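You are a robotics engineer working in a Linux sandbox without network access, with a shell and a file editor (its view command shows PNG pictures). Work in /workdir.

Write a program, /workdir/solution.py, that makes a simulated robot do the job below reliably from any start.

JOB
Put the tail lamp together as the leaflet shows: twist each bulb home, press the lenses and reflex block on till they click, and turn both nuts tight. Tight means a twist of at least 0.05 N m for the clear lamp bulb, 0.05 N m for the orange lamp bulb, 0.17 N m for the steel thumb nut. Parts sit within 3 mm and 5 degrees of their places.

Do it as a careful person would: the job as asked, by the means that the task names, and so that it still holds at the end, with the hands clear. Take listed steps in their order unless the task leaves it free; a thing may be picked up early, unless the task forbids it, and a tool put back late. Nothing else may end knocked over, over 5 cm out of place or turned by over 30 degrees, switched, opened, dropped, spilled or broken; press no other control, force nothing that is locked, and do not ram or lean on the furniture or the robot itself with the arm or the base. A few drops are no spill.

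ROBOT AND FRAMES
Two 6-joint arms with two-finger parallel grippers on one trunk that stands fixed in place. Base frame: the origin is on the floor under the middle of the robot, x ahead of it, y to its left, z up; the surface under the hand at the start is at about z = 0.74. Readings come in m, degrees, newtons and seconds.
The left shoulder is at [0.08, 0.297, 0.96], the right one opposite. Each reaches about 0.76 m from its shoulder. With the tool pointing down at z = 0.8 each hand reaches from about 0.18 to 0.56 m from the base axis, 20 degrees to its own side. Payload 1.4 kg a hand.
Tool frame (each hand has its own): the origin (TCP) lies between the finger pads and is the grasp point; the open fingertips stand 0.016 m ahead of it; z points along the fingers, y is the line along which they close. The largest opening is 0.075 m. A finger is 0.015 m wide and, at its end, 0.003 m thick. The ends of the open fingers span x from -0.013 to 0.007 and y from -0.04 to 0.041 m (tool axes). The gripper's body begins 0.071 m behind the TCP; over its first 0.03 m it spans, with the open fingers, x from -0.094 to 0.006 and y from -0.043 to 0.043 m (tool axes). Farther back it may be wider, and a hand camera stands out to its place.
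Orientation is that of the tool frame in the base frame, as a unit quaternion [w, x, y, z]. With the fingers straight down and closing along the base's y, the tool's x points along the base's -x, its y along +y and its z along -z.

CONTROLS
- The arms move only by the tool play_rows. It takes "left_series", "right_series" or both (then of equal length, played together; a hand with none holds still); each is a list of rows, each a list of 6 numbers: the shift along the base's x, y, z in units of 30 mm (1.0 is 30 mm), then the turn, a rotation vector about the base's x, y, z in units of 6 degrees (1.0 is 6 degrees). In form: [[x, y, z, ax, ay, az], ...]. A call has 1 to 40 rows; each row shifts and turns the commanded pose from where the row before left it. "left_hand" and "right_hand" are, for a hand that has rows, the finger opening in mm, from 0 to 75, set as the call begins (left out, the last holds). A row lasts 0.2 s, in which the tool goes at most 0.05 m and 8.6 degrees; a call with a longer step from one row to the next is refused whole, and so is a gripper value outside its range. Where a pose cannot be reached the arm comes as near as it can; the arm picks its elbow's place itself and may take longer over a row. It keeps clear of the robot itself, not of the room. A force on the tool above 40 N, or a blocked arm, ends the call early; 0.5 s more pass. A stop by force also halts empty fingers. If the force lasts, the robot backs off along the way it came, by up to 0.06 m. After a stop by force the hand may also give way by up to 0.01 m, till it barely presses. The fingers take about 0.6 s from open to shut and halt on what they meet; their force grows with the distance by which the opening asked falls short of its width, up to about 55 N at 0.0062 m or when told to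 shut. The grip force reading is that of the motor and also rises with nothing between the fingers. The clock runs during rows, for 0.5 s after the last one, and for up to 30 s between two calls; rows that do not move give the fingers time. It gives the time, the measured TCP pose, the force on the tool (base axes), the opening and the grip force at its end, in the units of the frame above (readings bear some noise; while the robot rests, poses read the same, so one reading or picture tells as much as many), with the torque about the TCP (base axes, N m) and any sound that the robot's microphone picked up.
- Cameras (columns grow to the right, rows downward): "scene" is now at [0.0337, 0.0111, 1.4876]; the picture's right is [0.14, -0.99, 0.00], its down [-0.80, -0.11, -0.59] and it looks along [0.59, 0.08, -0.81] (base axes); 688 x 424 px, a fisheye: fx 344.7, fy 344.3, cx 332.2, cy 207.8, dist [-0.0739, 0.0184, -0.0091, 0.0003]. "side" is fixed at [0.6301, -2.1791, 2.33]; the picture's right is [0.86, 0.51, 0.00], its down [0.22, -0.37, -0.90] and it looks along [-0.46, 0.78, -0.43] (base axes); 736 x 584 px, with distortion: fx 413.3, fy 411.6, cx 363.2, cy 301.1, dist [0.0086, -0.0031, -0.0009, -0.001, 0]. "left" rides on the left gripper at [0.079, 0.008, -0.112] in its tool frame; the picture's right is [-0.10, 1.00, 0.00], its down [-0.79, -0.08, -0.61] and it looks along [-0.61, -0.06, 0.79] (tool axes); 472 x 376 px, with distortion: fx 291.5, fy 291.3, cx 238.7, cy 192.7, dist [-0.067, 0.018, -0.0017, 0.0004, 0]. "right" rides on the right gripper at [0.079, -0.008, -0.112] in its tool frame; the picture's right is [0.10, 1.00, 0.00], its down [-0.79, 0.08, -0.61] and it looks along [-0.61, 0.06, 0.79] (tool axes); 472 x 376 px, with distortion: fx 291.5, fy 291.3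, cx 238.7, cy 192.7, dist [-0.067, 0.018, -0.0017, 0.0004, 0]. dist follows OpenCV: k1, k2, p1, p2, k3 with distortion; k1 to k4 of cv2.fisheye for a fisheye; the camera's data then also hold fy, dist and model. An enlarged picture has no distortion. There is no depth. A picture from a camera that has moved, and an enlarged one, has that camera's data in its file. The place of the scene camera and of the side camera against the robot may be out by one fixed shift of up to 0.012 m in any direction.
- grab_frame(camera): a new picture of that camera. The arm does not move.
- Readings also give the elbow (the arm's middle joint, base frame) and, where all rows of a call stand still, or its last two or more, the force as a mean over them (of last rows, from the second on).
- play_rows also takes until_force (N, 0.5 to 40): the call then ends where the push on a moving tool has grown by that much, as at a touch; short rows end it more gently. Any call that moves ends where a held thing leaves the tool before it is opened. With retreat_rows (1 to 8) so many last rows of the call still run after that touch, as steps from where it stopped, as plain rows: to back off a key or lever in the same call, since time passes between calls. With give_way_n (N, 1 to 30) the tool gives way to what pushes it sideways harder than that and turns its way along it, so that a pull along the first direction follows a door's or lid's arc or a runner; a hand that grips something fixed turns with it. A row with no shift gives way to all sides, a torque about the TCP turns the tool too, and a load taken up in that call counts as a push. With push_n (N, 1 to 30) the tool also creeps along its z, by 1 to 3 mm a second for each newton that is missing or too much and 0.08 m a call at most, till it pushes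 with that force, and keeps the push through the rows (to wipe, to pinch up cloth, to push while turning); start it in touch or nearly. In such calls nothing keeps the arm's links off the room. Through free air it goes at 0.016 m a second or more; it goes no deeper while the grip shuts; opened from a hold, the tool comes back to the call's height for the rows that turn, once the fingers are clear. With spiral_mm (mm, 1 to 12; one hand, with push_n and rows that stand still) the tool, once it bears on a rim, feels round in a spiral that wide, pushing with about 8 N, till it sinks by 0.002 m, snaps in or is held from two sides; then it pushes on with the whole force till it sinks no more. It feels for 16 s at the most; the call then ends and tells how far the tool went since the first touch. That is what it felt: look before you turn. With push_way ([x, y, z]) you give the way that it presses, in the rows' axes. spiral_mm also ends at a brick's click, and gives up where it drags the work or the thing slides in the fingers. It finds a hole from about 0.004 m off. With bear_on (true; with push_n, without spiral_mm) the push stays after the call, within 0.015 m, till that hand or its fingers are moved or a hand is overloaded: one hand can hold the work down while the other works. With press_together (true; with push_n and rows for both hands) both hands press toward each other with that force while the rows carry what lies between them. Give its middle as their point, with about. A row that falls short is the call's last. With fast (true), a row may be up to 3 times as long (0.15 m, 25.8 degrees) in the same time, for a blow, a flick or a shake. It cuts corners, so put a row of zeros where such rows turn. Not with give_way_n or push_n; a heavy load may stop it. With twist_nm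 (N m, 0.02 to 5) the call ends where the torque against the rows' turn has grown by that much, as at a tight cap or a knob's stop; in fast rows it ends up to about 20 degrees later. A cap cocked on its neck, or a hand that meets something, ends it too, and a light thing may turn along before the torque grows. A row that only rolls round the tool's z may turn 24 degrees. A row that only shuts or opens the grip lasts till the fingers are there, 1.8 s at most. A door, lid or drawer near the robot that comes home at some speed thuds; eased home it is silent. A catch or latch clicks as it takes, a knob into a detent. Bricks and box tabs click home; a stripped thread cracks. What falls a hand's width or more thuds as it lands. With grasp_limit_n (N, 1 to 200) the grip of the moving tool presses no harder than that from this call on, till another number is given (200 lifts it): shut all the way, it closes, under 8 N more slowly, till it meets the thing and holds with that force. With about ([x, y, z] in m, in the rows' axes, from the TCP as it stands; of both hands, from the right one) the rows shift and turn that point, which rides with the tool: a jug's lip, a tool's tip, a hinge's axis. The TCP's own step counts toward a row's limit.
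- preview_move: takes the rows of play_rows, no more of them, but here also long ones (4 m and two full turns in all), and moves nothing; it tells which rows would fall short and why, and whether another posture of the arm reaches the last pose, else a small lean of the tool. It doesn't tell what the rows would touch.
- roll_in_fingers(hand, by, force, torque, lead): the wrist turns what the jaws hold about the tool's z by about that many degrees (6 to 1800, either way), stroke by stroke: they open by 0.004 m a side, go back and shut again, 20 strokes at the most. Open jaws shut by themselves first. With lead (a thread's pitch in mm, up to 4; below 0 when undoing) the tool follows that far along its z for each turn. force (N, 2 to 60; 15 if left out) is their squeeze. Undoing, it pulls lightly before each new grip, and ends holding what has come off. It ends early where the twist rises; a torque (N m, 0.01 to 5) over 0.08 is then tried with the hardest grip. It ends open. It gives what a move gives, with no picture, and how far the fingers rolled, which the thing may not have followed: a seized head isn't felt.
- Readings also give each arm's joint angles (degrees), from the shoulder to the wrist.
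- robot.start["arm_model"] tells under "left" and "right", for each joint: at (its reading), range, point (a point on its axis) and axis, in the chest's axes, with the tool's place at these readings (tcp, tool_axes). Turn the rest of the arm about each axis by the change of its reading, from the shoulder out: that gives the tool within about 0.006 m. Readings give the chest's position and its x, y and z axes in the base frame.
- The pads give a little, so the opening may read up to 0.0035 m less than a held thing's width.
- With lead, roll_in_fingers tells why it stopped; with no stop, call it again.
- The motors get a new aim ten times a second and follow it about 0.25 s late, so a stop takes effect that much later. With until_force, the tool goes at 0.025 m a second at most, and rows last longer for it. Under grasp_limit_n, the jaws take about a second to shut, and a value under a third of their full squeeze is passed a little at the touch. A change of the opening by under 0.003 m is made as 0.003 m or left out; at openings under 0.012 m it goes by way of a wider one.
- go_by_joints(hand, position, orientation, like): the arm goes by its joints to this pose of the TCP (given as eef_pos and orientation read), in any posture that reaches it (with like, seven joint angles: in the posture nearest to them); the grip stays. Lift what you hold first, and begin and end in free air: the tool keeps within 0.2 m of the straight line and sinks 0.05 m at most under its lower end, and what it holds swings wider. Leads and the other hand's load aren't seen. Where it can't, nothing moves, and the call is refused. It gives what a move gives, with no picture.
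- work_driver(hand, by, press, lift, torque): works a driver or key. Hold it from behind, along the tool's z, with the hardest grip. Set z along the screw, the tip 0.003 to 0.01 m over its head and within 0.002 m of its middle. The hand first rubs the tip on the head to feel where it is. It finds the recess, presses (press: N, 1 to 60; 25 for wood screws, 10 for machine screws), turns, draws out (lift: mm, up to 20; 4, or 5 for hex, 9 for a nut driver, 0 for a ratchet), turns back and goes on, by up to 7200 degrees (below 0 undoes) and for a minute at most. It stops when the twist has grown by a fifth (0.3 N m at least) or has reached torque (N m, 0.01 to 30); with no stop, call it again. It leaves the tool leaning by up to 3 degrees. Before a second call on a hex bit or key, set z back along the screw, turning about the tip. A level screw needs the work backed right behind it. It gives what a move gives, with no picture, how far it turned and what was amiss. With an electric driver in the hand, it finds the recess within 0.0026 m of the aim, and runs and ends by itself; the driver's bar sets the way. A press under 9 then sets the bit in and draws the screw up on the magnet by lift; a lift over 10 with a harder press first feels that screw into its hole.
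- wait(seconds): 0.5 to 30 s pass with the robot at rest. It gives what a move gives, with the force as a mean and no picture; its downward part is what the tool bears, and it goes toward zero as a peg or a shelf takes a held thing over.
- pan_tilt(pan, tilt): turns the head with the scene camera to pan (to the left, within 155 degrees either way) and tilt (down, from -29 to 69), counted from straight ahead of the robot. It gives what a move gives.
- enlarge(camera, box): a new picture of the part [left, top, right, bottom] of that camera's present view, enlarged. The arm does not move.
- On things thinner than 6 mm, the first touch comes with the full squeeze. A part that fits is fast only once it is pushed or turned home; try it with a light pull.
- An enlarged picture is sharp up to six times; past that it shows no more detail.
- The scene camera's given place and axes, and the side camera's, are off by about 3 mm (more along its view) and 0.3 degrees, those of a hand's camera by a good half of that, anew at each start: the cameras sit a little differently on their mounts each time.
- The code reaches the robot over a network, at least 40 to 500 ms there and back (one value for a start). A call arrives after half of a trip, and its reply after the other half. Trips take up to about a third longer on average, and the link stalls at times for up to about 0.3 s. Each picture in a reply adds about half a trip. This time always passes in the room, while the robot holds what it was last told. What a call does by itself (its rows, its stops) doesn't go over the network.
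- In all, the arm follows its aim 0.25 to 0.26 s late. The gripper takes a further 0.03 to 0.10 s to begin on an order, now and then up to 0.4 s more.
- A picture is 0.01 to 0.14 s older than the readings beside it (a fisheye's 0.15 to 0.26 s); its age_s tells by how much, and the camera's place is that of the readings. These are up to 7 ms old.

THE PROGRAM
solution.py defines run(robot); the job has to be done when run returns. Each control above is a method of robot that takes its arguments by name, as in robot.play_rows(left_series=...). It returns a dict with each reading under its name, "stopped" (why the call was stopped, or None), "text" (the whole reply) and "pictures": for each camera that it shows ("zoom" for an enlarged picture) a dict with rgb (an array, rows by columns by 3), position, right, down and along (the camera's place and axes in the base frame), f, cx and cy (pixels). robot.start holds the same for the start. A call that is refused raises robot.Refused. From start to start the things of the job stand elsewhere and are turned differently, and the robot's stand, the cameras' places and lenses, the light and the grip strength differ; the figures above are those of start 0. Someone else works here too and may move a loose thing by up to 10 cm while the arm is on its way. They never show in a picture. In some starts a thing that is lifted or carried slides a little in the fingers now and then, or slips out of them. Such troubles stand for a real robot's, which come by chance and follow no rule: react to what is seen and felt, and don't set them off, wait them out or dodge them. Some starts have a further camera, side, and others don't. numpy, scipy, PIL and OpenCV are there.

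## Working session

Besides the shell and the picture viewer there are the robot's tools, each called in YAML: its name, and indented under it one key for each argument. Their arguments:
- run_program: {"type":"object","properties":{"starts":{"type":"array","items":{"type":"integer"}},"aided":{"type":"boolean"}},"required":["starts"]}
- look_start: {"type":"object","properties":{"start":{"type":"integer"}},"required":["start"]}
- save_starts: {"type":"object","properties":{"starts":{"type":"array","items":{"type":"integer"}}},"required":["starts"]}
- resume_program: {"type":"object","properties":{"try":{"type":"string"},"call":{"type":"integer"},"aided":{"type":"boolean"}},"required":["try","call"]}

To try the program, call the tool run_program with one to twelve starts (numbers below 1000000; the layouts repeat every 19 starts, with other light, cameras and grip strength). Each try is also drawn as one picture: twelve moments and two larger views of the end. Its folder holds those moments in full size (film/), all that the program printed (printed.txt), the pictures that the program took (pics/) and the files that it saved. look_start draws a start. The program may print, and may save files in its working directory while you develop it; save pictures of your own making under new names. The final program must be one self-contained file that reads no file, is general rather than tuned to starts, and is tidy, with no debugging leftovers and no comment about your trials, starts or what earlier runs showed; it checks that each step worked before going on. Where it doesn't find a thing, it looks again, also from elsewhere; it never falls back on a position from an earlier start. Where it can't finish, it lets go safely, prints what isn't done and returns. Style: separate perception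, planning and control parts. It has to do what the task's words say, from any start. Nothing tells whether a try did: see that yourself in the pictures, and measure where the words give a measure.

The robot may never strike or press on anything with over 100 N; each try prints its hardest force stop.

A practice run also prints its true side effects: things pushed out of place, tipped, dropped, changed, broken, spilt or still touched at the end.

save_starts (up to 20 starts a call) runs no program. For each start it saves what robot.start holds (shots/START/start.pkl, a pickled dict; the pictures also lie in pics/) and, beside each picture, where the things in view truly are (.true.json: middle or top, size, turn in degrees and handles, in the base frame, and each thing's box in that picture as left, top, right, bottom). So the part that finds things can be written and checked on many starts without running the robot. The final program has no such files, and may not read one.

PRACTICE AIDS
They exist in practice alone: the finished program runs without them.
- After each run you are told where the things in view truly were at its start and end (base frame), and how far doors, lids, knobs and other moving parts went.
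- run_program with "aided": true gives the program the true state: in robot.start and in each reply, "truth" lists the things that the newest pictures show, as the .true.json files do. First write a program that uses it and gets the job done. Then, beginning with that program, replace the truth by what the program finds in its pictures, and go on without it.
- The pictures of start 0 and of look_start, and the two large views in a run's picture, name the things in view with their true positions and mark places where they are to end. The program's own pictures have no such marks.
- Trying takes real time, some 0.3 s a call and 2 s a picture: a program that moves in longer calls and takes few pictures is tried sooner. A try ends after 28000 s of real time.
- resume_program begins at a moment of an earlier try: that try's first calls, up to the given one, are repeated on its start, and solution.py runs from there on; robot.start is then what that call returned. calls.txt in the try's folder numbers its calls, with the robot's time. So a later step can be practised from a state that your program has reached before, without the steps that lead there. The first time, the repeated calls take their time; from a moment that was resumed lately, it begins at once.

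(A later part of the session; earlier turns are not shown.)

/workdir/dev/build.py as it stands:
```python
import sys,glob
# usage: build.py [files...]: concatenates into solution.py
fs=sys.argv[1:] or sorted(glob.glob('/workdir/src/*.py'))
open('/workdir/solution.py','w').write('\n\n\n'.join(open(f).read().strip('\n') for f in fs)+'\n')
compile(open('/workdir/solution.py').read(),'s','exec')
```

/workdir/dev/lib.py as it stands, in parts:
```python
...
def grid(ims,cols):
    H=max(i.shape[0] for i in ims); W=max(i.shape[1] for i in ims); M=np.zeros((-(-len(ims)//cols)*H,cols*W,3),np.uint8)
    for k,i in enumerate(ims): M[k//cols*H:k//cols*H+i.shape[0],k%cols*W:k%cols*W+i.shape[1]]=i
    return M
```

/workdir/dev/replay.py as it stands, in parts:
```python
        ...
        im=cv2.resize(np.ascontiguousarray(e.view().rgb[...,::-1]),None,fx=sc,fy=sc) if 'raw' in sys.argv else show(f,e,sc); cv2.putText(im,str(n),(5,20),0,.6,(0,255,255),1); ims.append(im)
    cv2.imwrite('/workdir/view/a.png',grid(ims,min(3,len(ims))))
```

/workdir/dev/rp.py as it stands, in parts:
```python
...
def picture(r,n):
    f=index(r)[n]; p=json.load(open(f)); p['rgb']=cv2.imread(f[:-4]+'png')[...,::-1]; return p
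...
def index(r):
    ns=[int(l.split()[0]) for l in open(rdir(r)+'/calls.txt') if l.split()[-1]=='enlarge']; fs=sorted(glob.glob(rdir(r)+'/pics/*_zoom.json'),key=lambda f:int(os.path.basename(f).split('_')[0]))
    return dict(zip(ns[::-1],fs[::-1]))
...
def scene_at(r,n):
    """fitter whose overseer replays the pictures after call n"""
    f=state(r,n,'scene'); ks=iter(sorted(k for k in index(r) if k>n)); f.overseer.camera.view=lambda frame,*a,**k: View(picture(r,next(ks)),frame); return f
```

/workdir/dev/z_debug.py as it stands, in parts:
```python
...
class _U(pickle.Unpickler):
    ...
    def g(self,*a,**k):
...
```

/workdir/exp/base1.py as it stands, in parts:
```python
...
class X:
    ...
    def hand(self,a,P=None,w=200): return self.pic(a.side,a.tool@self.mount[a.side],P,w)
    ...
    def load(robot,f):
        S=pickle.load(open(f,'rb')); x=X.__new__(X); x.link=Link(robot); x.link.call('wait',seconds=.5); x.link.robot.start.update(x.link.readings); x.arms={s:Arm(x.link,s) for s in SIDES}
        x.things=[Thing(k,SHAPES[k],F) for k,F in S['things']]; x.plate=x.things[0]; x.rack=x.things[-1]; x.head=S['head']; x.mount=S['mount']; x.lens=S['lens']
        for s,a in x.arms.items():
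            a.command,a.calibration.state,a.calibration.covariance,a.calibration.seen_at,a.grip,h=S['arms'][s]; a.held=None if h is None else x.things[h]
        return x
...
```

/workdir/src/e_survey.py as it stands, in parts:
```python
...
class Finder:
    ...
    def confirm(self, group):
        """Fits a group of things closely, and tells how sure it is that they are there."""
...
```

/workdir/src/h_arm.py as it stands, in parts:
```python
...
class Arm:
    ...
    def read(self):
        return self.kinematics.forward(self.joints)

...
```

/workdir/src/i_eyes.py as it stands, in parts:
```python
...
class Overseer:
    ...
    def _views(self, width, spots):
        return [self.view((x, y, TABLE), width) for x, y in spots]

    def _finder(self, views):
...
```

```bash
cd /workdir && W=170 dev/lg 065:900024 98 124 '.'; cat > /tmp/a.py <<'E'
exec(open('/workdir/dev/rp.py').read())
r,n='065:900024',106
f=scene_at(r,n); o=f.overseer; fd=o._finder(o._views(*o.COARSE)); print([(g[0].kind,round(fd.confirm(g),2)) for g in f.bench.groups])
E
python /tmp/a.py; grep 900024 /tmp/b?.txt
```

```text
98 locate r reflector x1 sup 0.91/0.84 n167 [-0.2 -0. -0.6] [0. 0. -0.1] slide [-0.3 -0.1 1. 0.] T[-47.3 0.9 29.] tilt 0 est[-47.8 -0.4 29.9] 
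101 take_stock calls 2 missing [] head [25.3 -1.6 1478.5] real 151 cpu 18
101 PICK left grey reflector [536. 222.9 751.3] lean 40 > 40 STOP reflector cost 6.3 q [-8.8 40.6 110.4 -11. -1. 1.1]
103 FORGET grey reflector [536. 222.9 751.3]
103 locate l reflector x5 sup 0.43/0.08 n183 [0. 0. 0.] [0. 0. 0.] slide [0.4 -0.8 0. -0.3] FAIL
103 MISHAP the reflector does not show where it should be
114 take_stock calls 8 missing [] head [25.3 -1.6 1478.5] real 172 cpu 20
116 take_stock calls 2 missing [] head [25.3 -1.6 1478.5] real 176 cpu 21
116 PICK left grey reflector [471.9 273.2 751.3] lean 40 > 40 STOP reflector cost 6.3 q [-6.6 31.3 128.7 -18.7 10.6 -12.9]
118 locate l reflector x1 sup 0.85/0.82 n189 [0.7 3.3 1.7] [-0.6 -0.6 -0.3] slide [0. -0.5 0. 0.1] 
120 locate l reflector x1 sup 0.85/0.84 n185 [0.1 -1.5 0.4] [0.1 -0. -0.1] slide [-0. 0.1 0. 0.] 
122 locate l reflector x1 sup 0.85/0.84 n182 [0.1 -0.8 -0.4] [0. -0. -0.] slide [0. 0.1 0. 0.] 
122 close_in -> [-0.8 -0.3 25.8] [0.2 0.1 -0.]
124 locate l reflector x1 sup 0.92/0.93 n167 [-0.1 -0.5 0.7] [0. -0. -0.1] slide [-0.1 -0. 0. 0.] 
124 close_in -> [0.1 -0.3 1.1] [0.2 -0. 0.]
[('plate', np.float64(0.05)), ('rim', np.float64(0.01)), ('lens', np.float64(0.0)), ('lens', np.float64(0.0)), ('lens', np.float64(0.0)), ('block', np.float64(0.0)), ('lens', np.float64(0.0)), ('reflector', np.float64(0.88)), ('rack', np.float64(0.0)), ('bulb', np.float64(0.0)), ('bulb', np.float64(0.9)), ('bulb', np.float64(0.82)), ('bulb', np.float64(0.0)), ('nut', np.float64(0.0)), ('nut', np.float64(0.72))]
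/tmp/b1.txt:065:900024 106 2 0.05 | 0.07 0.00  t0.0
/tmp/b1.txt:065:900024 316 6 0.88 | 0.65 0.66  t0.1
/tmp/b1.txt:065:900024 371 7 0.88 | 0.66 0.66  t0.1
/tmp/b1.txt:065:900024 431 7 0.88 | 0.66 0.67  t0.1
/tmp/b1.txt:065:900024 583 10 0.90 | 0.55 0.48  t0.1
/tmp/b1.txt:065:900024 693 12 0.94 | 0.60 0.63  t0.1
```

```bash
cd /workdir && python dev/build.py && cp -r src old/src_066 && cp solution.py old/solution_066.py && wc solution.py && python -m pyflakes solution.py 2>/dev/null; grep -n -i -E "open\(|pickle|debug|truth|TODO|trial|print\(" solution.py; sed -n 1,30p solution.py; df -h /workdir | tail -1
```

```text
  2683  16027 134891 solution.py
2542:            print(f"Mishap: {mishap}.")
2683:    print(f"Not done: {undone}." if undone else "The tail lamp is put together.")
"""Puts the tail lamp together: reflectors, bulbs, lenses and reflex block, rim and thumb nuts.

Perception finds the parts by laying their shapes' edges onto the pictures; the same fits tell where the
soft arms truly are. Planning chooses the arm, the grasp and the path for each part. Control carries the
moves out and checks each by sight, feel or sound; after a mishap the table is looked over anew.
"""
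import contextlib
import functools
import itertools
from dataclasses import dataclass, replace

import cv2
import numpy as np
from scipy import ndimage
from scipy.spatial import ConvexHull
from scipy.spatial.transform import Rotation

# =============================================================================
# Geometry: poses are 4 x 4 matrices, lengths are in metres, angles in radians
# =============================================================================

MM = 0.001
DEG = np.pi / 180
EX, EY, EZ = np.eye(3)
SIDES = ("left", "right")
TABLE = 0.74
DOWN = np.diag([-1.0, 1.0, -1.0])       # the tool with its fingers straight down


def unit(vector):
/dev/vda        252G   32G   50G  39% /
```

run_program:
  starts: [308,309,310,311,312,313,314,315,316,317,318,319]

```text
start 308: the program ran to its end; ended at 1795 s after 1234 calls; force stops 0; side effects: none; picture: runs/066_start308/film.png
truly, at the start (base frame, m): lamp back plate middle [0.536, 0.027, 0.758], turned -93.0 degrees; lamp reflector middle [0.389, 0.268, 0.751], turned 94.0 degrees; lamp reflector middle [0.538, 0.359, 0.751], turned -110.0 degrees; lamp reflector middle [0.407, 0.446, 0.751], turned 51.0 degrees; lamp reflector middle [0.631, 0.369, 0.751], turned -127.0 degrees; lamp rim middle [0.656, 0.047, 0.746], turned -93.0 degrees; clear lamp bulb middle [0.443, -0.043, 0.751], turned 88.0 degrees; orange lamp bulb middle [0.48, 0.077, 0.751], turned -12.0 degrees; clear lamp bulb middle [0.358, -0.163, 0.751], turned -137.0 degrees; clear lamp bulb middle [0.584, 0.27, 0.751], turned -86.0 degrees; red lens middle [0.522, -0.318, 0.769], turned 42.0 degrees; orange lens middle [0.447, -0.216, 0.769], turned 152.0 degrees; clear lens middle [0.417, -0.305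, 0.769], turned -9.0 degrees; red lens middle [0.667, -0.356, 0.769], turned 104.0 degrees; red reflex block middle [0.556, -0.214, 0.753], turned 139.0 degrees; steel thumb nut middle [0.472, 0.459, 0.748], turned 40.0 degrees
truly, at the end (base frame, m): lamp back plate middle [0.533, 0.039, 0.758], turned -103.0 degrees; lamp reflector middle [0.543, 0.086, 0.769], turned 53.0 degrees; lamp reflector middle [0.529, 0.024, 0.769], turned -172.0 degrees; lamp reflector middle [0.557, 0.148, 0.769], turned -2.0 degrees; lamp reflector middle [0.516, -0.039, 0.769], turned -170.0 degrees; lamp rim middle [0.533, 0.039, 0.758], turned -103.0 degrees; clear lamp bulb middle [0.516, -0.039, 0.782], turned 76.0 degrees; orange lamp bulb middle [0.543, 0.086, 0.782], turned 129.0 degrees; clear lamp bulb middle [0.557, 0.149, 0.782], turned -6.0 degrees; clear lamp bulb middle [0.529, 0.024, 0.782], turned 124.0 degrees; red lens middle [0.516, -0.039, 0.781], turned 77.0 degrees; orange lens middle [0.543, 0.086, 0.781], turned 77.0 degrees; clear lens middle [0.529, 0.024, 0.781], turned -13.0 degrees; red lens middle [0.557, 0.149, 0.781], turned 167.0 degrees; red reflex block middle [0.505, -0.085, 0.765], turned -103.0 degrees; steel thumb nut middle [0.496, -0.125, 0.772], turned -59.0 degrees
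Mishap: the reflector does not show where it should be.
The tail lamp is put together.

start 309: the program ran to its end; ended at 1897 s after 1312 calls; force stops 0; side effects: none; picture: runs/066_start309/film.png
truly, at the start (base frame, m): lamp back plate middle [0.543, 0.058, 0.758], turned -92.0 degrees; lamp reflector middle [0.423, 0.367, 0.751], turned -100.0 degrees; lamp reflector middle [0.374, 0.24, 0.751], turned -98.0 degrees; lamp reflector middle [0.566, 0.383, 0.751], turned 176.0 degrees; lamp reflector middle [0.668, 0.443, 0.751], turned -16.0 degrees; lamp rim middle [0.677, 0.058, 0.746], turned -97.0 degrees; clear lamp bulb middle [0.679, 0.315, 0.751], turned 139.0 degrees; orange lamp bulb middle [0.454, 0.238, 0.751], turned -90.0 degrees; clear lamp bulb middle [0.43, -0.03, 0.751], turned 146.0 degrees; clear lamp bulb middle [0.368, 0.153, 0.751], turned 162.0 degrees; orange lens middle [0.46, -0.183, 0.769], turned -96.0 degrees; clear lens middle [0.436, -0.315, 0.769], turned 92.0 degrees; red lens middle [0.645, -0.407, 0.769], turned 4.0 degrees; red reflex block middle [0.431, -0.105, 0.753], turned 106.0 degrees; steel thumb nut middle [0.6, 0.299, 0.748], turned -37.0 degrees; steel thumb nut middle [0.498, 0.382, 0.748], turned 48.0 degrees
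truly, at the end (base frame, m): lamp back plate middle [0.531, 0.068, 0.758], turned -101.0 degrees; lamp reflector middle [0.552, 0.178, 0.769], turned -130.0 degrees; lamp reflector middle [0.54, 0.115, 0.769], turned -143.0 degrees; lamp reflector middle [0.528, 0.052, 0.769], turned 115.0 degrees; lamp reflector middle [0.517, -0.011, 0.769], turned -96.0 degrees; lamp rim middle [0.532, 0.067, 0.758], turned -101.0 degrees; orange lamp bulb middle [0.54, 0.115, 0.782], turned -4.0 degrees; red lens middle [0.516, -0.011, 0.781], turned -11.0 degrees; orange lens middle [0.54, 0.115, 0.781], turned -101.0 degrees; clear lens middle [0.528, 0.052, 0.781], turned 79.0 degrees; red lens middle [0.552, 0.178, 0.781], turned 79.0 degrees; red reflex block middle [0.507, -0.057, 0.765], turned 79.0 degrees; steel thumb nut middle [0.5, -0.097, 0.772], turned -93.0 degrees; steel thumb nut middle [0.563, 0.233, 0.772], turned -165.0 degrees
The tail lamp is put together.

start 310: the program ran to its end; ended at 2142 s after 1361 calls; force stops 0; side effects: none; picture: runs/066_start310/film.png
truly, at the start (base frame, m): lamp back plate middle [0.535, -0.05, 0.758], turned -90.0 degrees; lamp reflector middle [0.374, 0.003, 0.751], turned -5.0 degrees; lamp reflector middle [0.468, 0.242, 0.751], turned 72.0 degrees; lamp reflector middle [0.333, 0.129, 0.751], turned 46.0 degrees; lamp reflector middle [0.413, 0.32, 0.751], turned 18.0 degrees; lamp rim middle [0.649, -0.001, 0.746], turned 89.0 degrees; clear lamp bulb middle [0.346, -0.179, 0.751], turned -22.0 degrees; orange lamp bulb middle [0.448, -0.132, 0.751], turned -94.0 degrees; clear lamp bulb middle [0.383, -0.149, 0.751], turned -144.0 degrees; clear lamp bulb middle [0.407, 0.141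, 0.751], turned -151.0 degrees; red lens middle [0.412, -0.325, 0.769], turned 17.0 degrees; orange lens middle [0.677, -0.322, 0.769], turned -1.0 degrees; clear lens middle [0.503, -0.285, 0.769], turned 100.0 degrees; red lens middle [0.616, -0.45, 0.769], turned 11.0 degrees; red reflex block middle [0.441, -0.209, 0.753], turned -99.0 degrees; steel thumb nut middle [0.385, 0.389, 0.748], turned -72.0 degrees
truly, at the end (base frame, m): lamp back plate middle [0.524, -0.043, 0.758], turned -94.0 degrees; lamp reflector middle [0.519, -0.124, 0.769], turned -36.0 degrees; lamp reflector middle [0.527, 0.004, 0.769], turned 38.0 degrees; lamp reflector middle [0.523, -0.06, 0.769], turned 21.0 degrees; lamp reflector middle [0.531, 0.068, 0.769], turned -6.0 degrees; lamp rim middle [0.524, -0.044, 0.758], turned -94.0 degrees; clear lamp bulb middle [0.531, 0.068, 0.782], turned 23.0 degrees; orange lamp bulb middle [0.527, 0.004, 0.782], turned 39.0 degrees; clear lamp bulb middle [0.519, -0.123, 0.782], turned 112.0 degrees; clear lamp bulb middle [0.523, -0.059, 0.782], turned 54.0 degrees; red lens middle [0.519, -0.123, 0.781], turned -94.0 degrees; orange lens middle [0.527, 0.004, 0.781], turned 86.0 degrees; clear lens middle [0.523, -0.059, 0.781], turned 176.0 degrees; red lens middle [0.531, 0.068, 0.781], turned -94.0 degrees; red reflex block middle [0.516, -0.17, 0.765], turned -94.0 degrees; steel thumb nut middle [0.535, 0.124, 0.772], turned -13.0 degrees
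Mishap: the right hand has no free way.
Mishap: the right hand has no free way.
The tail lamp is put together.

start 311: the program ran to its end; ended at 1992 s after 1196 calls; force stops 0; side effects: none; picture: runs/066_start311/film.png
truly, at the start (base frame, m): lamp back plate middle [0.519, 0.019, 0.758], turned -95.0 degrees; lamp reflector middle [0.424, 0.372, 0.751], turned -3.0 degrees; lamp reflector middle [0.364, 0.071, 0.751], turned -22.0 degrees; lamp reflector middle [0.54, 0.361, 0.751], turned 33.0 degrees; lamp reflector middle [0.358, 0.194, 0.751], turned 82.0 degrees; lamp rim middle [0.658, 0.008, 0.746], turned -87.0 degrees; clear lamp bulb middle [0.51, 0.25, 0.751], turned -32.0 degrees; orange lamp bulb middle [0.374, -0.319, 0.751], turned -114.0 degrees; clear lamp bulb middle [0.366, -0.242, 0.751], turned -153.0 degrees; clear lamp bulb middle [0.389, -0.078, 0.751], turned 174.0 degrees; red lens middle [0.473, -0.245, 0.769], turned -46.0 degrees; orange lens middle [0.574, -0.231, 0.769], turned 8.0 degrees; clear lens middle [0.492, -0.369, 0.769], turned 70.0 degrees; red lens middle [0.675, -0.319, 0.769], turned -170.0 degrees; red reflex block middle [0.378, -0.456, 0.753], turned -163.0 degrees; steel thumb nut middle [0.691, 0.282, 0.748], turned 176.0 degrees
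truly, at the end (base frame, m): lamp back plate middle [0.517, 0.027, 0.758], turned -103.0 degrees; lamp reflector middle [0.528, 0.073, 0.769], turned -67.0 degrees; lamp reflector middle [0.498, -0.051, 0.769], turned -55.0 degrees; lamp reflector middle [0.513, 0.011, 0.769], turned -29.0 degrees; lamp reflector middle [0.542, 0.136, 0.769], turned 79.0 degrees; lamp rim middle [0.517, 0.027, 0.758], turned -103.0 degrees; clear lamp bulb middle [0.543, 0.136, 0.782], turned 26.0 degrees; clear lamp bulb middle [0.513, 0.012, 0.782], turned 88.0 degrees; red lens middle [0.498, -0.051, 0.781], turned -13.0 degrees; orange lens middle [0.528, 0.074, 0.781], turned 76.0 degrees; clear lens middle [0.513, 0.012, 0.781], turned 76.0 degrees; red lens middle [0.543, 0.136, 0.781], turned -104.0 degrees; red reflex block middle [0.487, -0.096, 0.765], turned -104.0 degrees; steel thumb nut middle [0.478, -0.136, 0.772], turned 121.0 degrees
The tail lamp is put together.

start 312: the program ran to its end; ended at 1854 s after 1324 calls; force stops 0; side effects: none; picture: runs/066_start312/film.png
truly, at the start (base frame, m): lamp back plate middle [0.592, -0.05, 0.758], turned -91.0 degrees; lamp reflector middle [0.569, 0.211, 0.751], turned -16.0 degrees; lamp reflector middle [0.427, -0.092, 0.751], turned -161.0 degrees; lamp reflector middle [0.451, 0.338, 0.751], turned 26.0 degrees; lamp reflector middle [0.408, 0.032, 0.751], turned -172.0 degrees; lamp rim middle [0.727, -0.067, 0.746], turned -87.0 degrees; clear lamp bulb middle [0.445, -0.316, 0.751], turned 177.0 degrees; orange lamp bulb middle [0.498, 0.22, 0.751], turned 129.0 degrees; clear lamp bulb middle [0.676, 0.17, 0.751], turned -22.0 degrees; clear lamp bulb middle [0.498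, 0.13, 0.751], turned 150.0 degrees; red lens middle [0.577, -0.498, 0.769], turned -38.0 degrees; orange lens middle [0.468, -0.43, 0.769], turned 16.0 degrees; clear lens middle [0.565, -0.316, 0.769], turned -92.0 degrees; red lens middle [0.447, -0.204, 0.769], turned -69.0 degrees; red reflex block middle [0.641, -0.314, 0.753], turned -9.0 degrees; steel thumb nut middle [0.69, 0.23, 0.748], turned -54.0 degrees
truly, at the end (base frame, m): lamp back plate middle [0.541, -0.056, 0.758], turned -101.0 degrees; lamp reflector middle [0.55, -0.01, 0.769], turned -67.0 degrees; lamp reflector middle [0.527, -0.135, 0.769], turned -179.0 degrees; lamp reflector middle [0.562, 0.053, 0.769], turned -17.0 degrees; lamp reflector middle [0.539, -0.072, 0.769], turned 177.0 degrees; lamp rim middle [0.541, -0.056, 0.758], turned -101.0 degrees; clear lamp bulb middle [0.538, -0.072, 0.782], turned 78.0 degrees; orange lamp bulb middle [0.55, -0.009, 0.782], turned 140.0 degrees; clear lamp bulb middle [0.562, 0.054, 0.782], turned 18.0 degrees; clear lamp bulb middle [0.526, -0.135, 0.782], turned 68.0 degrees; red lens middle [0.562, 0.054, 0.781], turned 79.0 degrees; orange lens middle [0.55, -0.009, 0.781], turned 79.0 degrees; clear lens middle [0.538, -0.072, 0.781], turned -11.0 degrees; red lens middle [0.526, -0.135, 0.781], turned -11.0 degrees; red reflex block middle [0.517, -0.181, 0.765], turned 79.0 degrees; steel thumb nut middle [0.573, 0.109, 0.772], turned -139.0 degrees
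The tail lamp is put together.

start 313: the program ran to its end; ended at 2155 s after 1461 calls; force stops 0; side effects: none; picture: runs/066_start313/film.png
truly, at the start (base frame, m): lamp back plate middle [0.597, -0.007, 0.758], turned -87.0 degrees; lamp reflector middle [0.514, 0.426, 0.751], turned -18.0 degrees; lamp reflector middle [0.723, 0.332, 0.751], turned -135.0 degrees; lamp reflector middle [0.626, 0.425, 0.751], turned 154.0 degrees; lamp reflector middle [0.567, 0.311, 0.751], turned 59.0 degrees; lamp rim middle [0.7, 0.0, 0.746], turned -90.0 degrees; clear lamp bulb middle [0.428, 0.066, 0.751], turned -160.0 degrees; orange lamp bulb middle [0.459, -0.046, 0.751], turned -122.0 degrees; clear lamp bulb middle [0.44, 0.187, 0.751], turned -65.0 degrees; clear lamp bulb middle [0.444, 0.354, 0.751], turned -34.0 degrees; red lens middle [0.52, -0.311, 0.769], turned 68.0 degrees; orange lens middle [0.488, -0.217, 0.769], turned 122.0 degrees; clear lens middle [0.462, -0.4, 0.769], turned 107.0 degrees; red lens middle [0.638, -0.252, 0.769], turned 38.0 degrees; red reflex block middle [0.489, -0.108, 0.753], turned -52.0 degrees; steel thumb nut middle [0.492, 0.192, 0.748], turned -74.0 degrees
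truly, at the end (base frame, m): lamp back plate middle [0.556, -0.015, 0.758], turned -98.0 degrees; lamp reflector middle [0.571, 0.096, 0.769], turned -61.0 degrees; lamp reflector middle [0.554, -0.031, 0.769], turned 86.0 degrees; lamp rim middle [0.556, -0.016, 0.758], turned -98.0 degrees; clear lamp bulb middle [0.572, 0.096, 0.782], turned -7.0 degrees; clear lamp bulb middle [0.554, -0.031, 0.782], turned 75.0 degrees; red lens middle [0.544, -0.094, 0.781], turned 82.0 degrees; orange lens middle [0.563, 0.032, 0.781], turned 172.0 degrees; clear lens middle [0.554, -0.031, 0.781], turned 82.0 degrees; red lens middle [0.572, 0.096, 0.781], turned 82.0 degrees; red reflex block middle [0.538, -0.141, 0.765], turned -98.0 degrees; steel thumb nut middle [0.532, -0.181, 0.772], turned -149.0 degrees
Mishap: the lens does not go into its seat.
The tail lamp is put together.

start 314: the program ran to its end; ended at 2263 s after 1464 calls; force stops 0; side effects: none; picture: runs/066_start314/film.png
truly, at the start (base frame, m): lamp back plate middle [0.58, -0.018, 0.758], turned -46.0 degrees; lamp reflector middle [0.351, 0.163, 0.751], turned 50.0 degrees; lamp reflector middle [0.186, 0.153, 0.751], turned 134.0 degrees; lamp reflector middle [0.295, 0.253, 0.751], turned -20.0 degrees; lamp reflector middle [0.351, -0.039, 0.751], turned 31.0 degrees; lamp rim middle [0.618, 0.085, 0.746], turned -45.0 degrees; clear lamp bulb middle [0.562, -0.29, 0.75], turned -75.0 degrees; orange lamp bulb middle [0.291, 0.086, 0.751], turned -146.0 degrees; clear lamp bulb middle [0.413, -0.074, 0.751], turned 127.0 degrees; clear lamp bulb middle [0.305, 0.018, 0.751], turned 163.0 degrees; red lens middle [0.791, -0.149, 0.769], turned 13.0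 degrees; orange lens middle [0.631, -0.239, 0.769], turned 152.0 degrees; clear lens middle [0.538, -0.184, 0.769], turned 152.0 degrees; red lens middle [0.743, -0.278, 0.769], turned -120.0 degrees; red reflex block middle [0.72, -0.383, 0.753], turned 46.0 degrees; steel thumb nut middle [0.433, 0.263, 0.748], turned -34.0 degrees
truly, at the end (base frame, m): lamp back plate middle [0.416, 0.134, 0.758], turned -56.0 degrees; lamp reflector middle [0.353, 0.226, 0.769], turned 51.0 degrees; lamp reflector middle [0.389, 0.174, 0.769], turned -36.0 degrees; lamp reflector middle [0.425, 0.121, 0.769], turned 46.0 degrees; lamp rim middle [0.416, 0.135, 0.758], turned -55.0 degrees; clear lamp bulb middle [0.352, 0.227, 0.782], turned 4.0 degrees; orange lamp bulb middle [0.389, 0.174, 0.782], turned 152.0 degrees; clear lamp bulb middle [0.461, 0.068, 0.782], turned -136.0 degrees; clear lamp bulb middle [0.425, 0.121, 0.782], turned 164.0 degrees; red lens middle [0.461, 0.068, 0.781], turned 34.0 degrees; orange lens middle [0.389, 0.174, 0.781], turned -146.0 degrees; clear lens middle [0.425, 0.121, 0.781], turned -146.0 degrees; red lens middle [0.352, 0.227, 0.781], turned -56.0 degrees; red reflex block middle [0.488, 0.03, 0.765], turned 124.0 degrees; steel thumb nut middle [0.321, 0.273, 0.772], turned 25.0 degrees; steel thumb nut middle [0.511, -0.004, 0.772], turned -55.0 degrees
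Mishap: the lens is out of the right hand's reach.
The tail lamp is put together.

start 315: the program ran to its end; ended at 1819 s after 1134 calls; force stops 0; side effects: none; picture: runs/066_start315/film.png
truly, at the start (base frame, m): lamp back plate middle [0.445, -0.256, 0.758], turned -89.0 degrees; lamp reflector middle [0.456, 0.119, 0.751], turned -81.0 degrees; lamp reflector middle [0.272, 0.04, 0.751], turned 76.0 degrees; lamp reflector middle [0.475, 0.013, 0.751], turned 90.0 degrees; lamp reflector middle [0.562, 0.048, 0.751], turned 171.0 degrees; lamp rim middle [0.558, -0.282, 0.746], turned -86.0 degrees; clear lamp bulb middle [0.383, -0.023, 0.751], turned -99.0 degrees; orange lamp bulb middle [0.342, -0.393, 0.751], turned -170.0 degrees; clear lamp bulb middle [0.544, -0.056, 0.751], turned -14.0 degrees; clear lamp bulb middle [0.291, -0.142, 0.751], turned -161.0 degrees; red lens middle [0.346, -0.465, 0.769], turned 5.0 degrees; orange lens middle [0.677, -0.422, 0.769], turned 105.0 degrees; clear lens middle [0.366, -0.613, 0.769], turned 38.0 degrees; red lens middle [0.265, -0.359, 0.769], turned 6.0 degrees; red reflex block middle [0.526, -0.579, 0.753], turned -31.0 degrees; steel thumb nut middle [0.353, 0.169, 0.748], turned -12.0 degrees
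truly, at the end (base frame, m): lamp back plate middle [0.434, -0.252, 0.758], turned -94.0 degrees; lamp reflector middle [0.432, -0.268, 0.769], turned 12.0 degrees; lamp reflector middle [0.437, -0.204, 0.769], turned 85.0 degrees; lamp reflector middle [0.442, -0.14, 0.769], turned 147.0 degrees; lamp rim middle [0.434, -0.252, 0.758], turned -94.0 degrees; clear lamp bulb middle [0.432, -0.268, 0.782], turned 159.0 degrees; clear lamp bulb middle [0.442, -0.14, 0.782], turned 47.0 degrees; clear lamp bulb middle [0.428, -0.332, 0.782], turned -146.0 degrees; red lens middle [0.442, -0.14, 0.781], turned 86.0 degrees; orange lens middle [0.437, -0.204, 0.781], turned 176.0 degrees; clear lens middle [0.432, -0.268, 0.781], turned 176.0 degrees; red lens middle [0.428, -0.332, 0.781], turned -94.0 degrees; red reflex block middle [0.424, -0.378, 0.765], turned 86.0 degrees; steel thumb nut middle [0.446, -0.084, 0.772], turned -103.0 degrees; steel thumb nut middle [0.421, -0.419, 0.772], turned 153.0 degrees
The tail lamp is put together.

start 316: the program ran to its end; ended at 2062 s after 1313 calls; force stops 0; side effects: none; picture: runs/066_start316/film.png
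truly, at the start (base frame, m): lamp back plate middle [0.55, -0.005, 0.758], turned -91.0 degrees; lamp reflector middle [0.381, 0.228, 0.751], turned 30.0 degrees; lamp reflector middle [0.371, 0.139, 0.751], turned 147.0 degrees; lamp reflector middle [0.474, 0.335, 0.751], turned -138.0 degrees; lamp reflector middle [0.7, 0.269, 0.751], turned 46.0 degrees; lamp rim middle [0.659, -0.01, 0.746], turned -88.0 degrees; clear lamp bulb middle [0.389, -0.179, 0.751], turned -168.0 degrees; orange lamp bulb middle [0.441, -0.068, 0.751], turned -67.0 degrees; clear lamp bulb middle [0.395, 0.309, 0.751], turned 127.0 degrees; clear lamp bulb middle [0.361, 0.398, 0.751], turned -163.0 degrees; red lens middle [0.573, -0.432, 0.769], turned -85.0 degrees; orange lens middle [0.418, -0.365, 0.769], turned -120.0 degrees; clear lens middle [0.623, -0.336, 0.769], turned -139.0 degrees; red lens middle [0.516, -0.279, 0.769], turned -93.0 degrees; red reflex block middle [0.528, -0.349, 0.753], turned -83.0 degrees; steel thumb nut middle [0.517, 0.222, 0.748], turned -53.0 degrees
truly, at the end (base frame, m): lamp back plate middle [0.543, 0.008, 0.758], turned -98.0 degrees; lamp reflector middle [0.54, -0.008, 0.769], turned -9.0 degrees; lamp reflector middle [0.559, 0.119, 0.769], turned 149.0 degrees; lamp reflector middle [0.55, 0.055, 0.769], turned 173.0 degrees; lamp reflector middle [0.531, -0.072, 0.769], turned -11.0 degrees; lamp rim middle [0.543, 0.007, 0.758], turned -99.0 degrees; clear lamp bulb middle [0.531, -0.071, 0.782], turned 150.0 degrees; orange lamp bulb middle [0.55, 0.055, 0.782], turned -85.0 degrees; clear lamp bulb middle [0.559, 0.118, 0.782], turned 21.0 degrees; clear lamp bulb middle [0.54, -0.008, 0.782], turned 48.0 degrees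; red lens middle [0.559, 0.118, 0.781], turned 171.0 degrees; orange lens middle [0.55, 0.055, 0.781], turned -99.0 degrees; clear lens middle [0.54, -0.008, 0.781], turned 172.0 degrees; red lens middle [0.531, -0.071, 0.781], turned -9.0 degrees; red reflex block middle [0.524, -0.118, 0.765], turned 81.0 degrees; steel thumb nut middle [0.518, -0.158, 0.772], turned -134.0 degrees
The tail lamp is put together.

start 317: the program ran to its end; ended at 2456 s after 1295 calls; force stops 0; side effects: none; picture: runs/066_start317/film.png
truly, at the start (base frame, m): lamp back plate middle [0.475, -0.249, 0.758], turned -95.0 degrees; lamp reflector middle [0.332, -0.087, 0.751], turned 95.0 degrees; lamp reflector middle [0.502, 0.115, 0.751], turned 164.0 degrees; lamp reflector middle [0.657, 0.173, 0.751], turned 51.0 degrees; lamp reflector middle [0.545, 0.221, 0.751], turned -128.0 degrees; lamp rim middle [0.602, -0.264, 0.746], turned -86.0 degrees; clear lamp bulb middle [0.328, 0.051, 0.751], turned -164.0 degrees; orange lamp bulb middle [0.325, -0.247, 0.751], turned 114.0 degrees; clear lamp bulb middle [0.691, 0.058, 0.751], turned 117.0 degrees; clear lamp bulb middle [0.435, 0.01, 0.751], turned 119.0 degrees; red lens middle [0.565, -0.545, 0.769], turned 139.0 degrees; orange lens middle [0.342, -0.344, 0.769], turned 177.0 degrees; clear lens middle [0.379, -0.635, 0.769], turned -170.0 degrees; red lens middle [0.352, -0.506, 0.769], turned 40.0 degrees; red reflex block middle [0.456, -0.556, 0.753], turned -123.0 degrees; steel thumb nut middle [0.378, 0.117, 0.748], turned -75.0 degrees
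truly, at the end (base frame, m): lamp back plate middle [0.469, -0.242, 0.758], turned -102.0 degrees; lamp reflector middle [0.479, -0.195, 0.769], turned 121.0 degrees; lamp reflector middle [0.466, -0.258, 0.769], turned -14.0 degrees; lamp rim middle [0.469, -0.242, 0.758], turned -102.0 degrees; red lens middle [0.452, -0.32, 0.781], turned -102.0 degrees; orange lens middle [0.479, -0.195, 0.781], turned -102.0 degrees; clear lens middle [0.466, -0.257, 0.781], turned -13.0 degrees; red lens middle [0.493, -0.132, 0.781], turned 168.0 degrees; red reflex block middle [0.442, -0.366, 0.765], turned -102.0 degrees; steel thumb nut middle [0.434, -0.406, 0.772], turned 180.0 degrees; steel thumb nut middle [0.505, -0.077, 0.772], turned 147.0 degrees
The tail lamp is put together.

start 318: the program ran to its end; ended at 2172 s after 1231 calls; force stops 0; side effects: none; picture: runs/066_start318/film.png
truly, at the start (base frame, m): lamp back plate middle [0.535, -0.1, 0.758], turned -90.0 degrees; lamp reflector middle [0.572, 0.282, 0.751], turned -117.0 degrees; lamp reflector middle [0.653, 0.154, 0.751], turned -167.0 degrees; lamp reflector middle [0.48, 0.165, 0.751], turned 12.0 degrees; lamp reflector middle [0.41, 0.326, 0.751], turned -94.0 degrees; lamp rim middle [0.646, -0.106, 0.746], turned -88.0 degrees; clear lamp bulb middle [0.472, 0.253, 0.751], turned 122.0 degrees; orange lamp bulb middle [0.58, -0.375, 0.751], turned -91.0 degrees; clear lamp bulb middle [0.407, -0.182, 0.751], turned -97.0 degrees; clear lamp bulb middle [0.472, -0.037, 0.751], turned -42.0 degrees; red lens middle [0.489, -0.433, 0.769], turned -174.0 degrees; orange lens middle [0.434, -0.314, 0.769], turned 52.0 degrees; clear lens middle [0.388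, -0.412, 0.769], turned -140.0 degrees; red lens middle [0.458, -0.582, 0.769], turned -4.0 degrees; red reflex block middle [0.685, -0.375, 0.753], turned 146.0 degrees; steel thumb nut middle [0.65, 0.254, 0.748], turned 130.0 degrees
truly, at the end (base frame, m): lamp back plate middle [0.522, -0.091, 0.758], turned -99.0 degrees; lamp reflector middle [0.52, -0.107, 0.769], turned -175.0 degrees; lamp reflector middle [0.539, 0.02, 0.769], turned -6.0 degrees; lamp reflector middle [0.53, -0.043, 0.769], turned -153.0 degrees; lamp rim middle [0.522, -0.091, 0.758], turned -99.0 degrees; red lens middle [0.51, -0.17, 0.781], turned -99.0 degrees; orange lens middle [0.53, -0.043, 0.781], turned 171.0 degrees; clear lens middle [0.52, -0.107, 0.781], turned -9.0 degrees; red lens middle [0.539, 0.02, 0.781], turned 81.0 degrees; red reflex block middle [0.503, -0.216, 0.765], turned -99.0 degrees; steel thumb nut middle [0.548, 0.075, 0.772], turned 38.0 degrees; steel thumb nut middle [0.497, -0.257, 0.772], turned 101.0 degrees
The tail lamp is put together.

start 319: the program ran to its end; ended at 2070 s after 1132 calls; force stops 0; side effects: none; picture: runs/066_start319/film.png
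truly, at the start (base frame, m): lamp back plate middle [0.448, -0.239, 0.758], turned -94.0 degrees; lamp reflector middle [0.365, 0.068, 0.751], turned -1.0 degrees; lamp reflector middle [0.294, 0.182, 0.751], turned -74.0 degrees; lamp reflector middle [0.493, 0.145, 0.751], turned 9.0 degrees; lamp reflector middle [0.49, 0.05, 0.751], turned 146.0 degrees; lamp rim middle [0.561, -0.312, 0.746], turned -88.0 degrees; clear lamp bulb middle [0.361, -0.329, 0.751], turned 47.0 degrees; orange lamp bulb middle [0.302, -0.076, 0.751], turned 139.0 degrees; clear lamp bulb middle [0.272, -0.149, 0.751], turned 79.0 degrees; clear lamp bulb middle [0.363, 0.134, 0.751], turned 173.0 degrees; orange lens middle [0.273, -0.354, 0.769], turned 125.0 degrees; clear lens middle [0.436, -0.532, 0.769], turned -63.0 degrees; red lens middle [0.574, -0.561, 0.769], turned -165.0 degrees; red reflex block middle [0.289, -0.246, 0.753], turned -32.0 degrees; steel thumb nut middle [0.579, -0.046, 0.748], turned 34.0 degrees; steel thumb nut middle [0.568, 0.04, 0.748], turned 20.0 degrees
truly, at the end (base frame, m): lamp back plate middle [0.435, -0.234, 0.758], turned -102.0 degrees; lamp reflector middle [0.419, -0.313, 0.769], turned -82.0 degrees; lamp reflector middle [0.445, -0.188, 0.769], turned -137.0 degrees; lamp reflector middle [0.432, -0.25, 0.769], turned -3.0 degrees; lamp reflector middle [0.458, -0.125, 0.769], turned 143.0 degrees; lamp rim middle [0.435, -0.234, 0.758], turned -102.0 degrees; clear lamp bulb middle [0.458, -0.124, 0.782], turned 45.0 degrees; red lens middle [0.458, -0.124, 0.781], turned 78.0 degrees; orange lens middle [0.445, -0.187, 0.781], turned -102.0 degrees; clear lens middle [0.432, -0.25, 0.781], turned 78.0 degrees; red lens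 middle [0.419, -0.312, 0.781], turned -102.0 degrees; red reflex block middle [0.41, -0.358, 0.765], turned -102.0 degrees; steel thumb nut middle [0.401, -0.399, 0.772], turned -23.0 degrees; steel thumb nut middle [0.469, -0.07, 0.772], turned -68.0 degrees
Mishap: the reflector does not show where it should be.
The tail lamp is put together.
```

```bash
cd /workdir && cmp solution.py old/solution_066.py && cat dev/ends.py && ls runs/066_start308 && ls runs/066_start308/pics | wc -l && S=1 C=6 python dev/ends.py 066 -2 0 308 310 311 312 313 316; python -c "
import cv2; print(cv2.imread('/workdir/view/ends.png').shape)"
```

```text
import sys,glob,json,os,cv2,numpy as np
# ends.py RUN from to starts...: the last hand picture before each look with the scene camera
run,a,b=sys.argv[1],int(sys.argv[2]),int(sys.argv[3]) or None
S=float(os.environ.get('S',1)); C=int(os.environ.get('C',4)); tiles=[]
for s in sys.argv[4:]:
    fs=sorted(glob.glob(f'runs/{run}_start{s}/pics/*_zoom.json'),key=lambda f:int(os.path.basename(f).split('_')[0]))
    hand=[json.load(open(f))['position'][2]<1.3 for f in fs]+[False]
    ends=[f for i,f in enumerate(fs) if hand[i] and not hand[i+1]]
    for f in ends[a:b]:
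        im=cv2.resize(cv2.imread(f[:-4]+'png')[slice(None) if os.environ.get("F") else slice(20,270),slice(None) if os.environ.get("F") else slice(70,400)],None,fx=S,fy=S,interpolation=cv2.INTER_AREA)[::-1,::-1].copy()
        cv2.putText(im,f"{s}:{os.path.basename(f).split('_')[0]}",(3,14),0,.5,(0,255,255),1); tiles.append(im)
while len(tiles)%C: tiles.append(tiles[0]*0)
cv2.imwrite('view/ends.png',np.vstack([np.hstack(tiles[i:i+C]) for i in range(0,len(tiles),C)]))
calls.txt
film
film.png
pics
printed.txt
solution.py
1006
(500, 1980, 3)
```

View /workdir/view/ends.png

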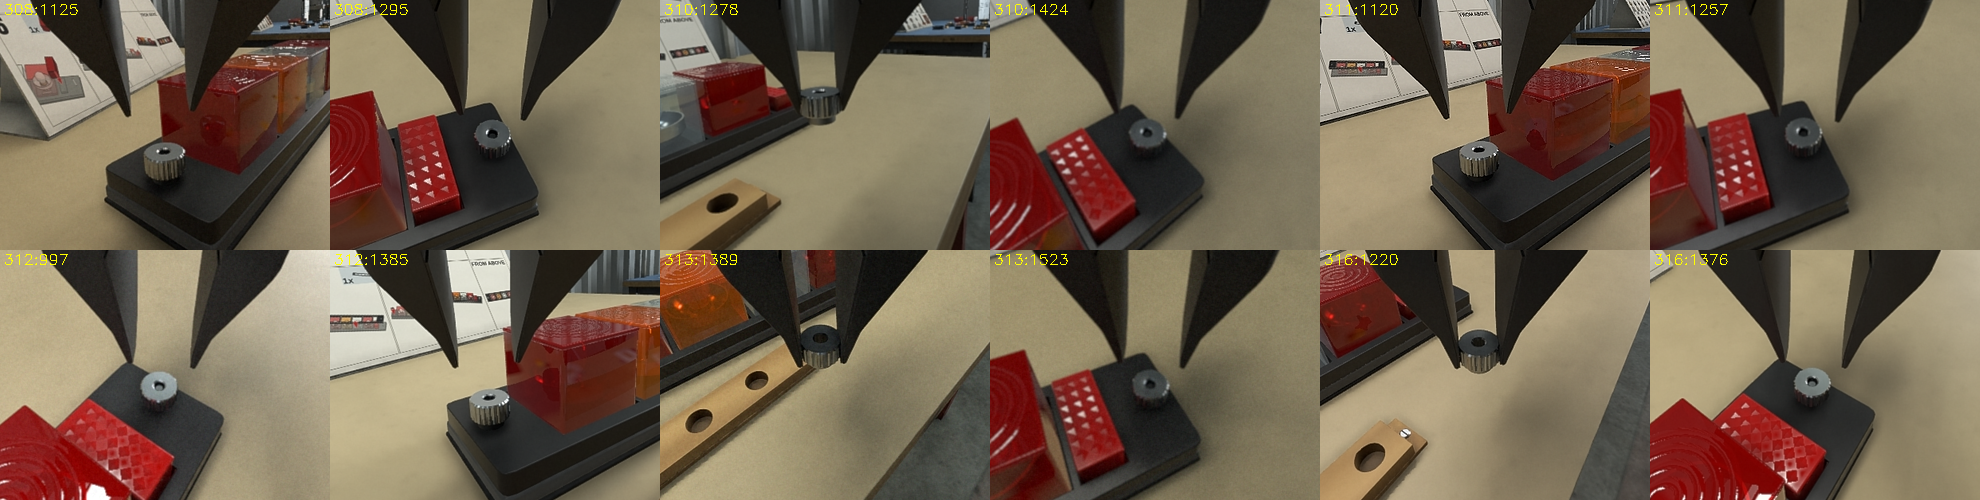

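```bash
cd /workdir && S=1 C=2 python dev/ends.py 066 -3 -2 313 316 && cp view/ends.png view/e1.png && python - <<'E'
import cv2,numpy as np
a=cv2.imread('/workdir/view/e1.png'); 
ims=[cv2.imread(f'/workdir/runs/066_start{s}/film.png') for s in (317,318,309,319)]
print(ims[0].shape)
E
ls runs/066_start317/film
```

```text
(1000, 1280, 3)
00_0s.png
01_59s.png
02_125s.png
03_209s.png
04_334s.png
05_529s.png
06_877s.png
07_1093s.png
08_1353s.png
09_1681s.png
10_2070s.png
11_2456s.png
```

View /workdir/view/e1.png

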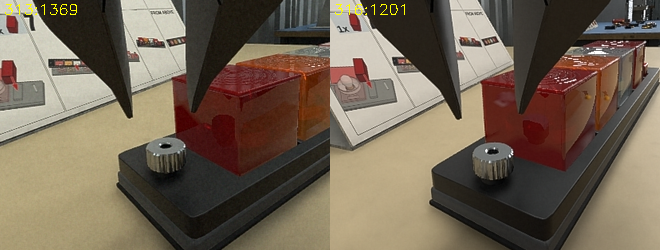

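View /workdir/runs/066_start317/film.png

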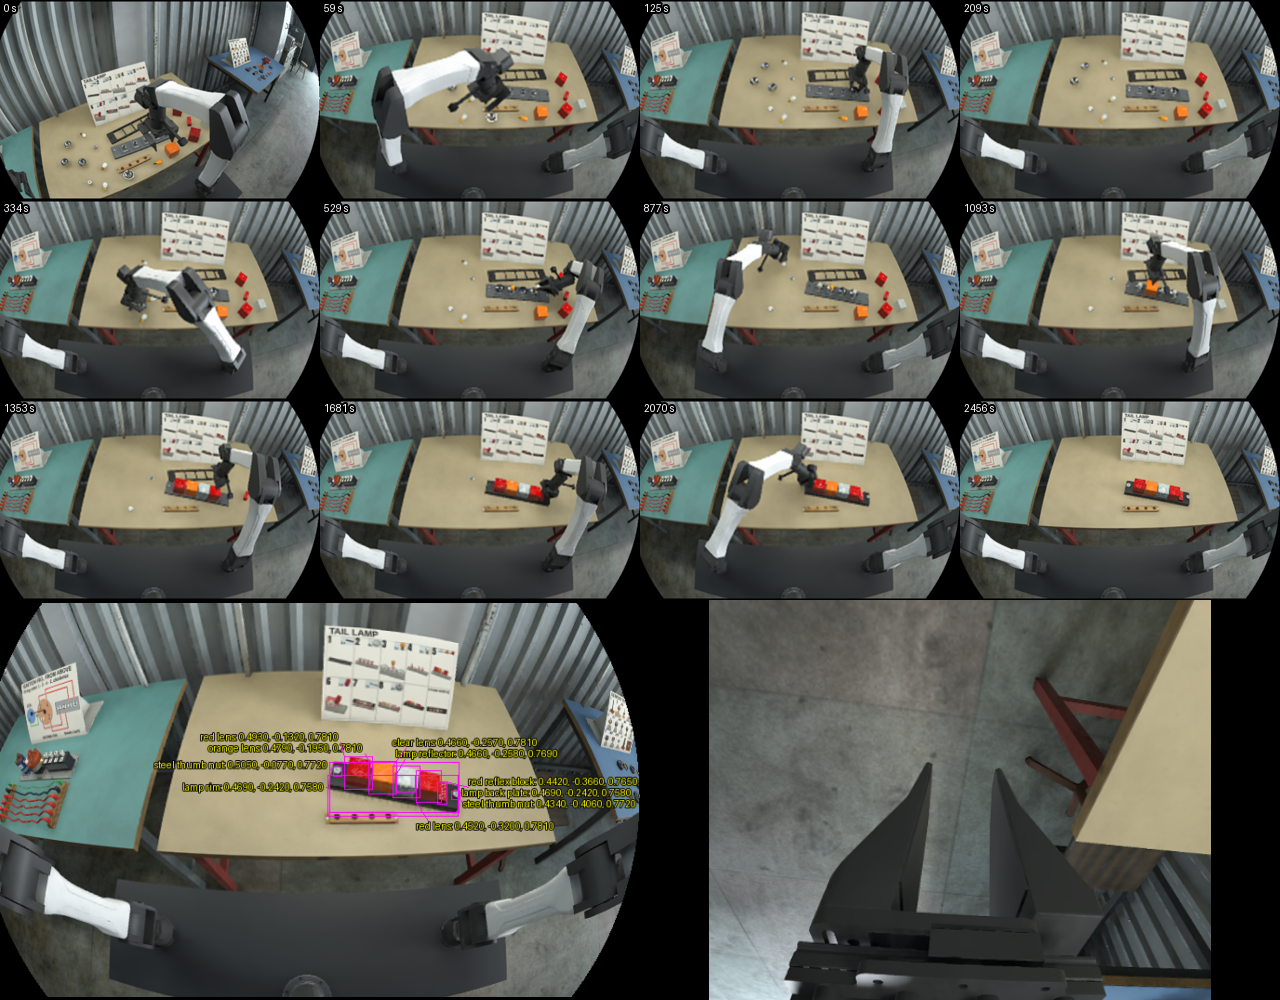

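```bash
cd /workdir && cat > dev/tw.py <<'E'
# tw.py RUN which(comma list of twist numbers) starts...: the hand picture after a twist
exec(open('/workdir/dev/rp.py').read())
tiles=[]
for s in sys.argv[3:]:
    r=sys.argv[1]+':'+s; ix=index(r); ns=sorted(ix); hand={n:json.load(open(ix[n]))['position'][2]<1.3 for n in ns}
    ends=[n for i,n in enumerate(ns) if i and hand[n] and hand[ns[i-1]] and n-ns[i-1]>5 and n+1 not in ix and (i+1==len(ns) or not hand[ns[i+1]])]
    print(s,ends)
    for k in map(int,sys.argv[2].split(',')):
        im=cv2.resize(picture(r,ends[k])['rgb'][::-1,::-1,::-1],(472,376))[70:].copy(); cv2.putText(im,f'{s}:{ends[k]}',(3,14),0,.5,(0,255,255),1); tiles.append(im)
cv2.imwrite('/workdir/view/a.png',grid(tiles,4))
E
python dev/tw.py 066 3 309 311 313 315 317 318 319
```

```text
309 [202, 250, 326, 397, 1165, 1311]
311 [220, 266, 321, 402, 1062, 1195]
313 [328, 380, 427, 500, 1309, 1460]
315 [241, 290, 346, 428, 880, 1132]
317 [254, 307, 374, 511, 969, 1294]
318 [254, 307, 386, 453, 896, 1230]
319 [235, 291, 345, 415, 851, 1131]
```

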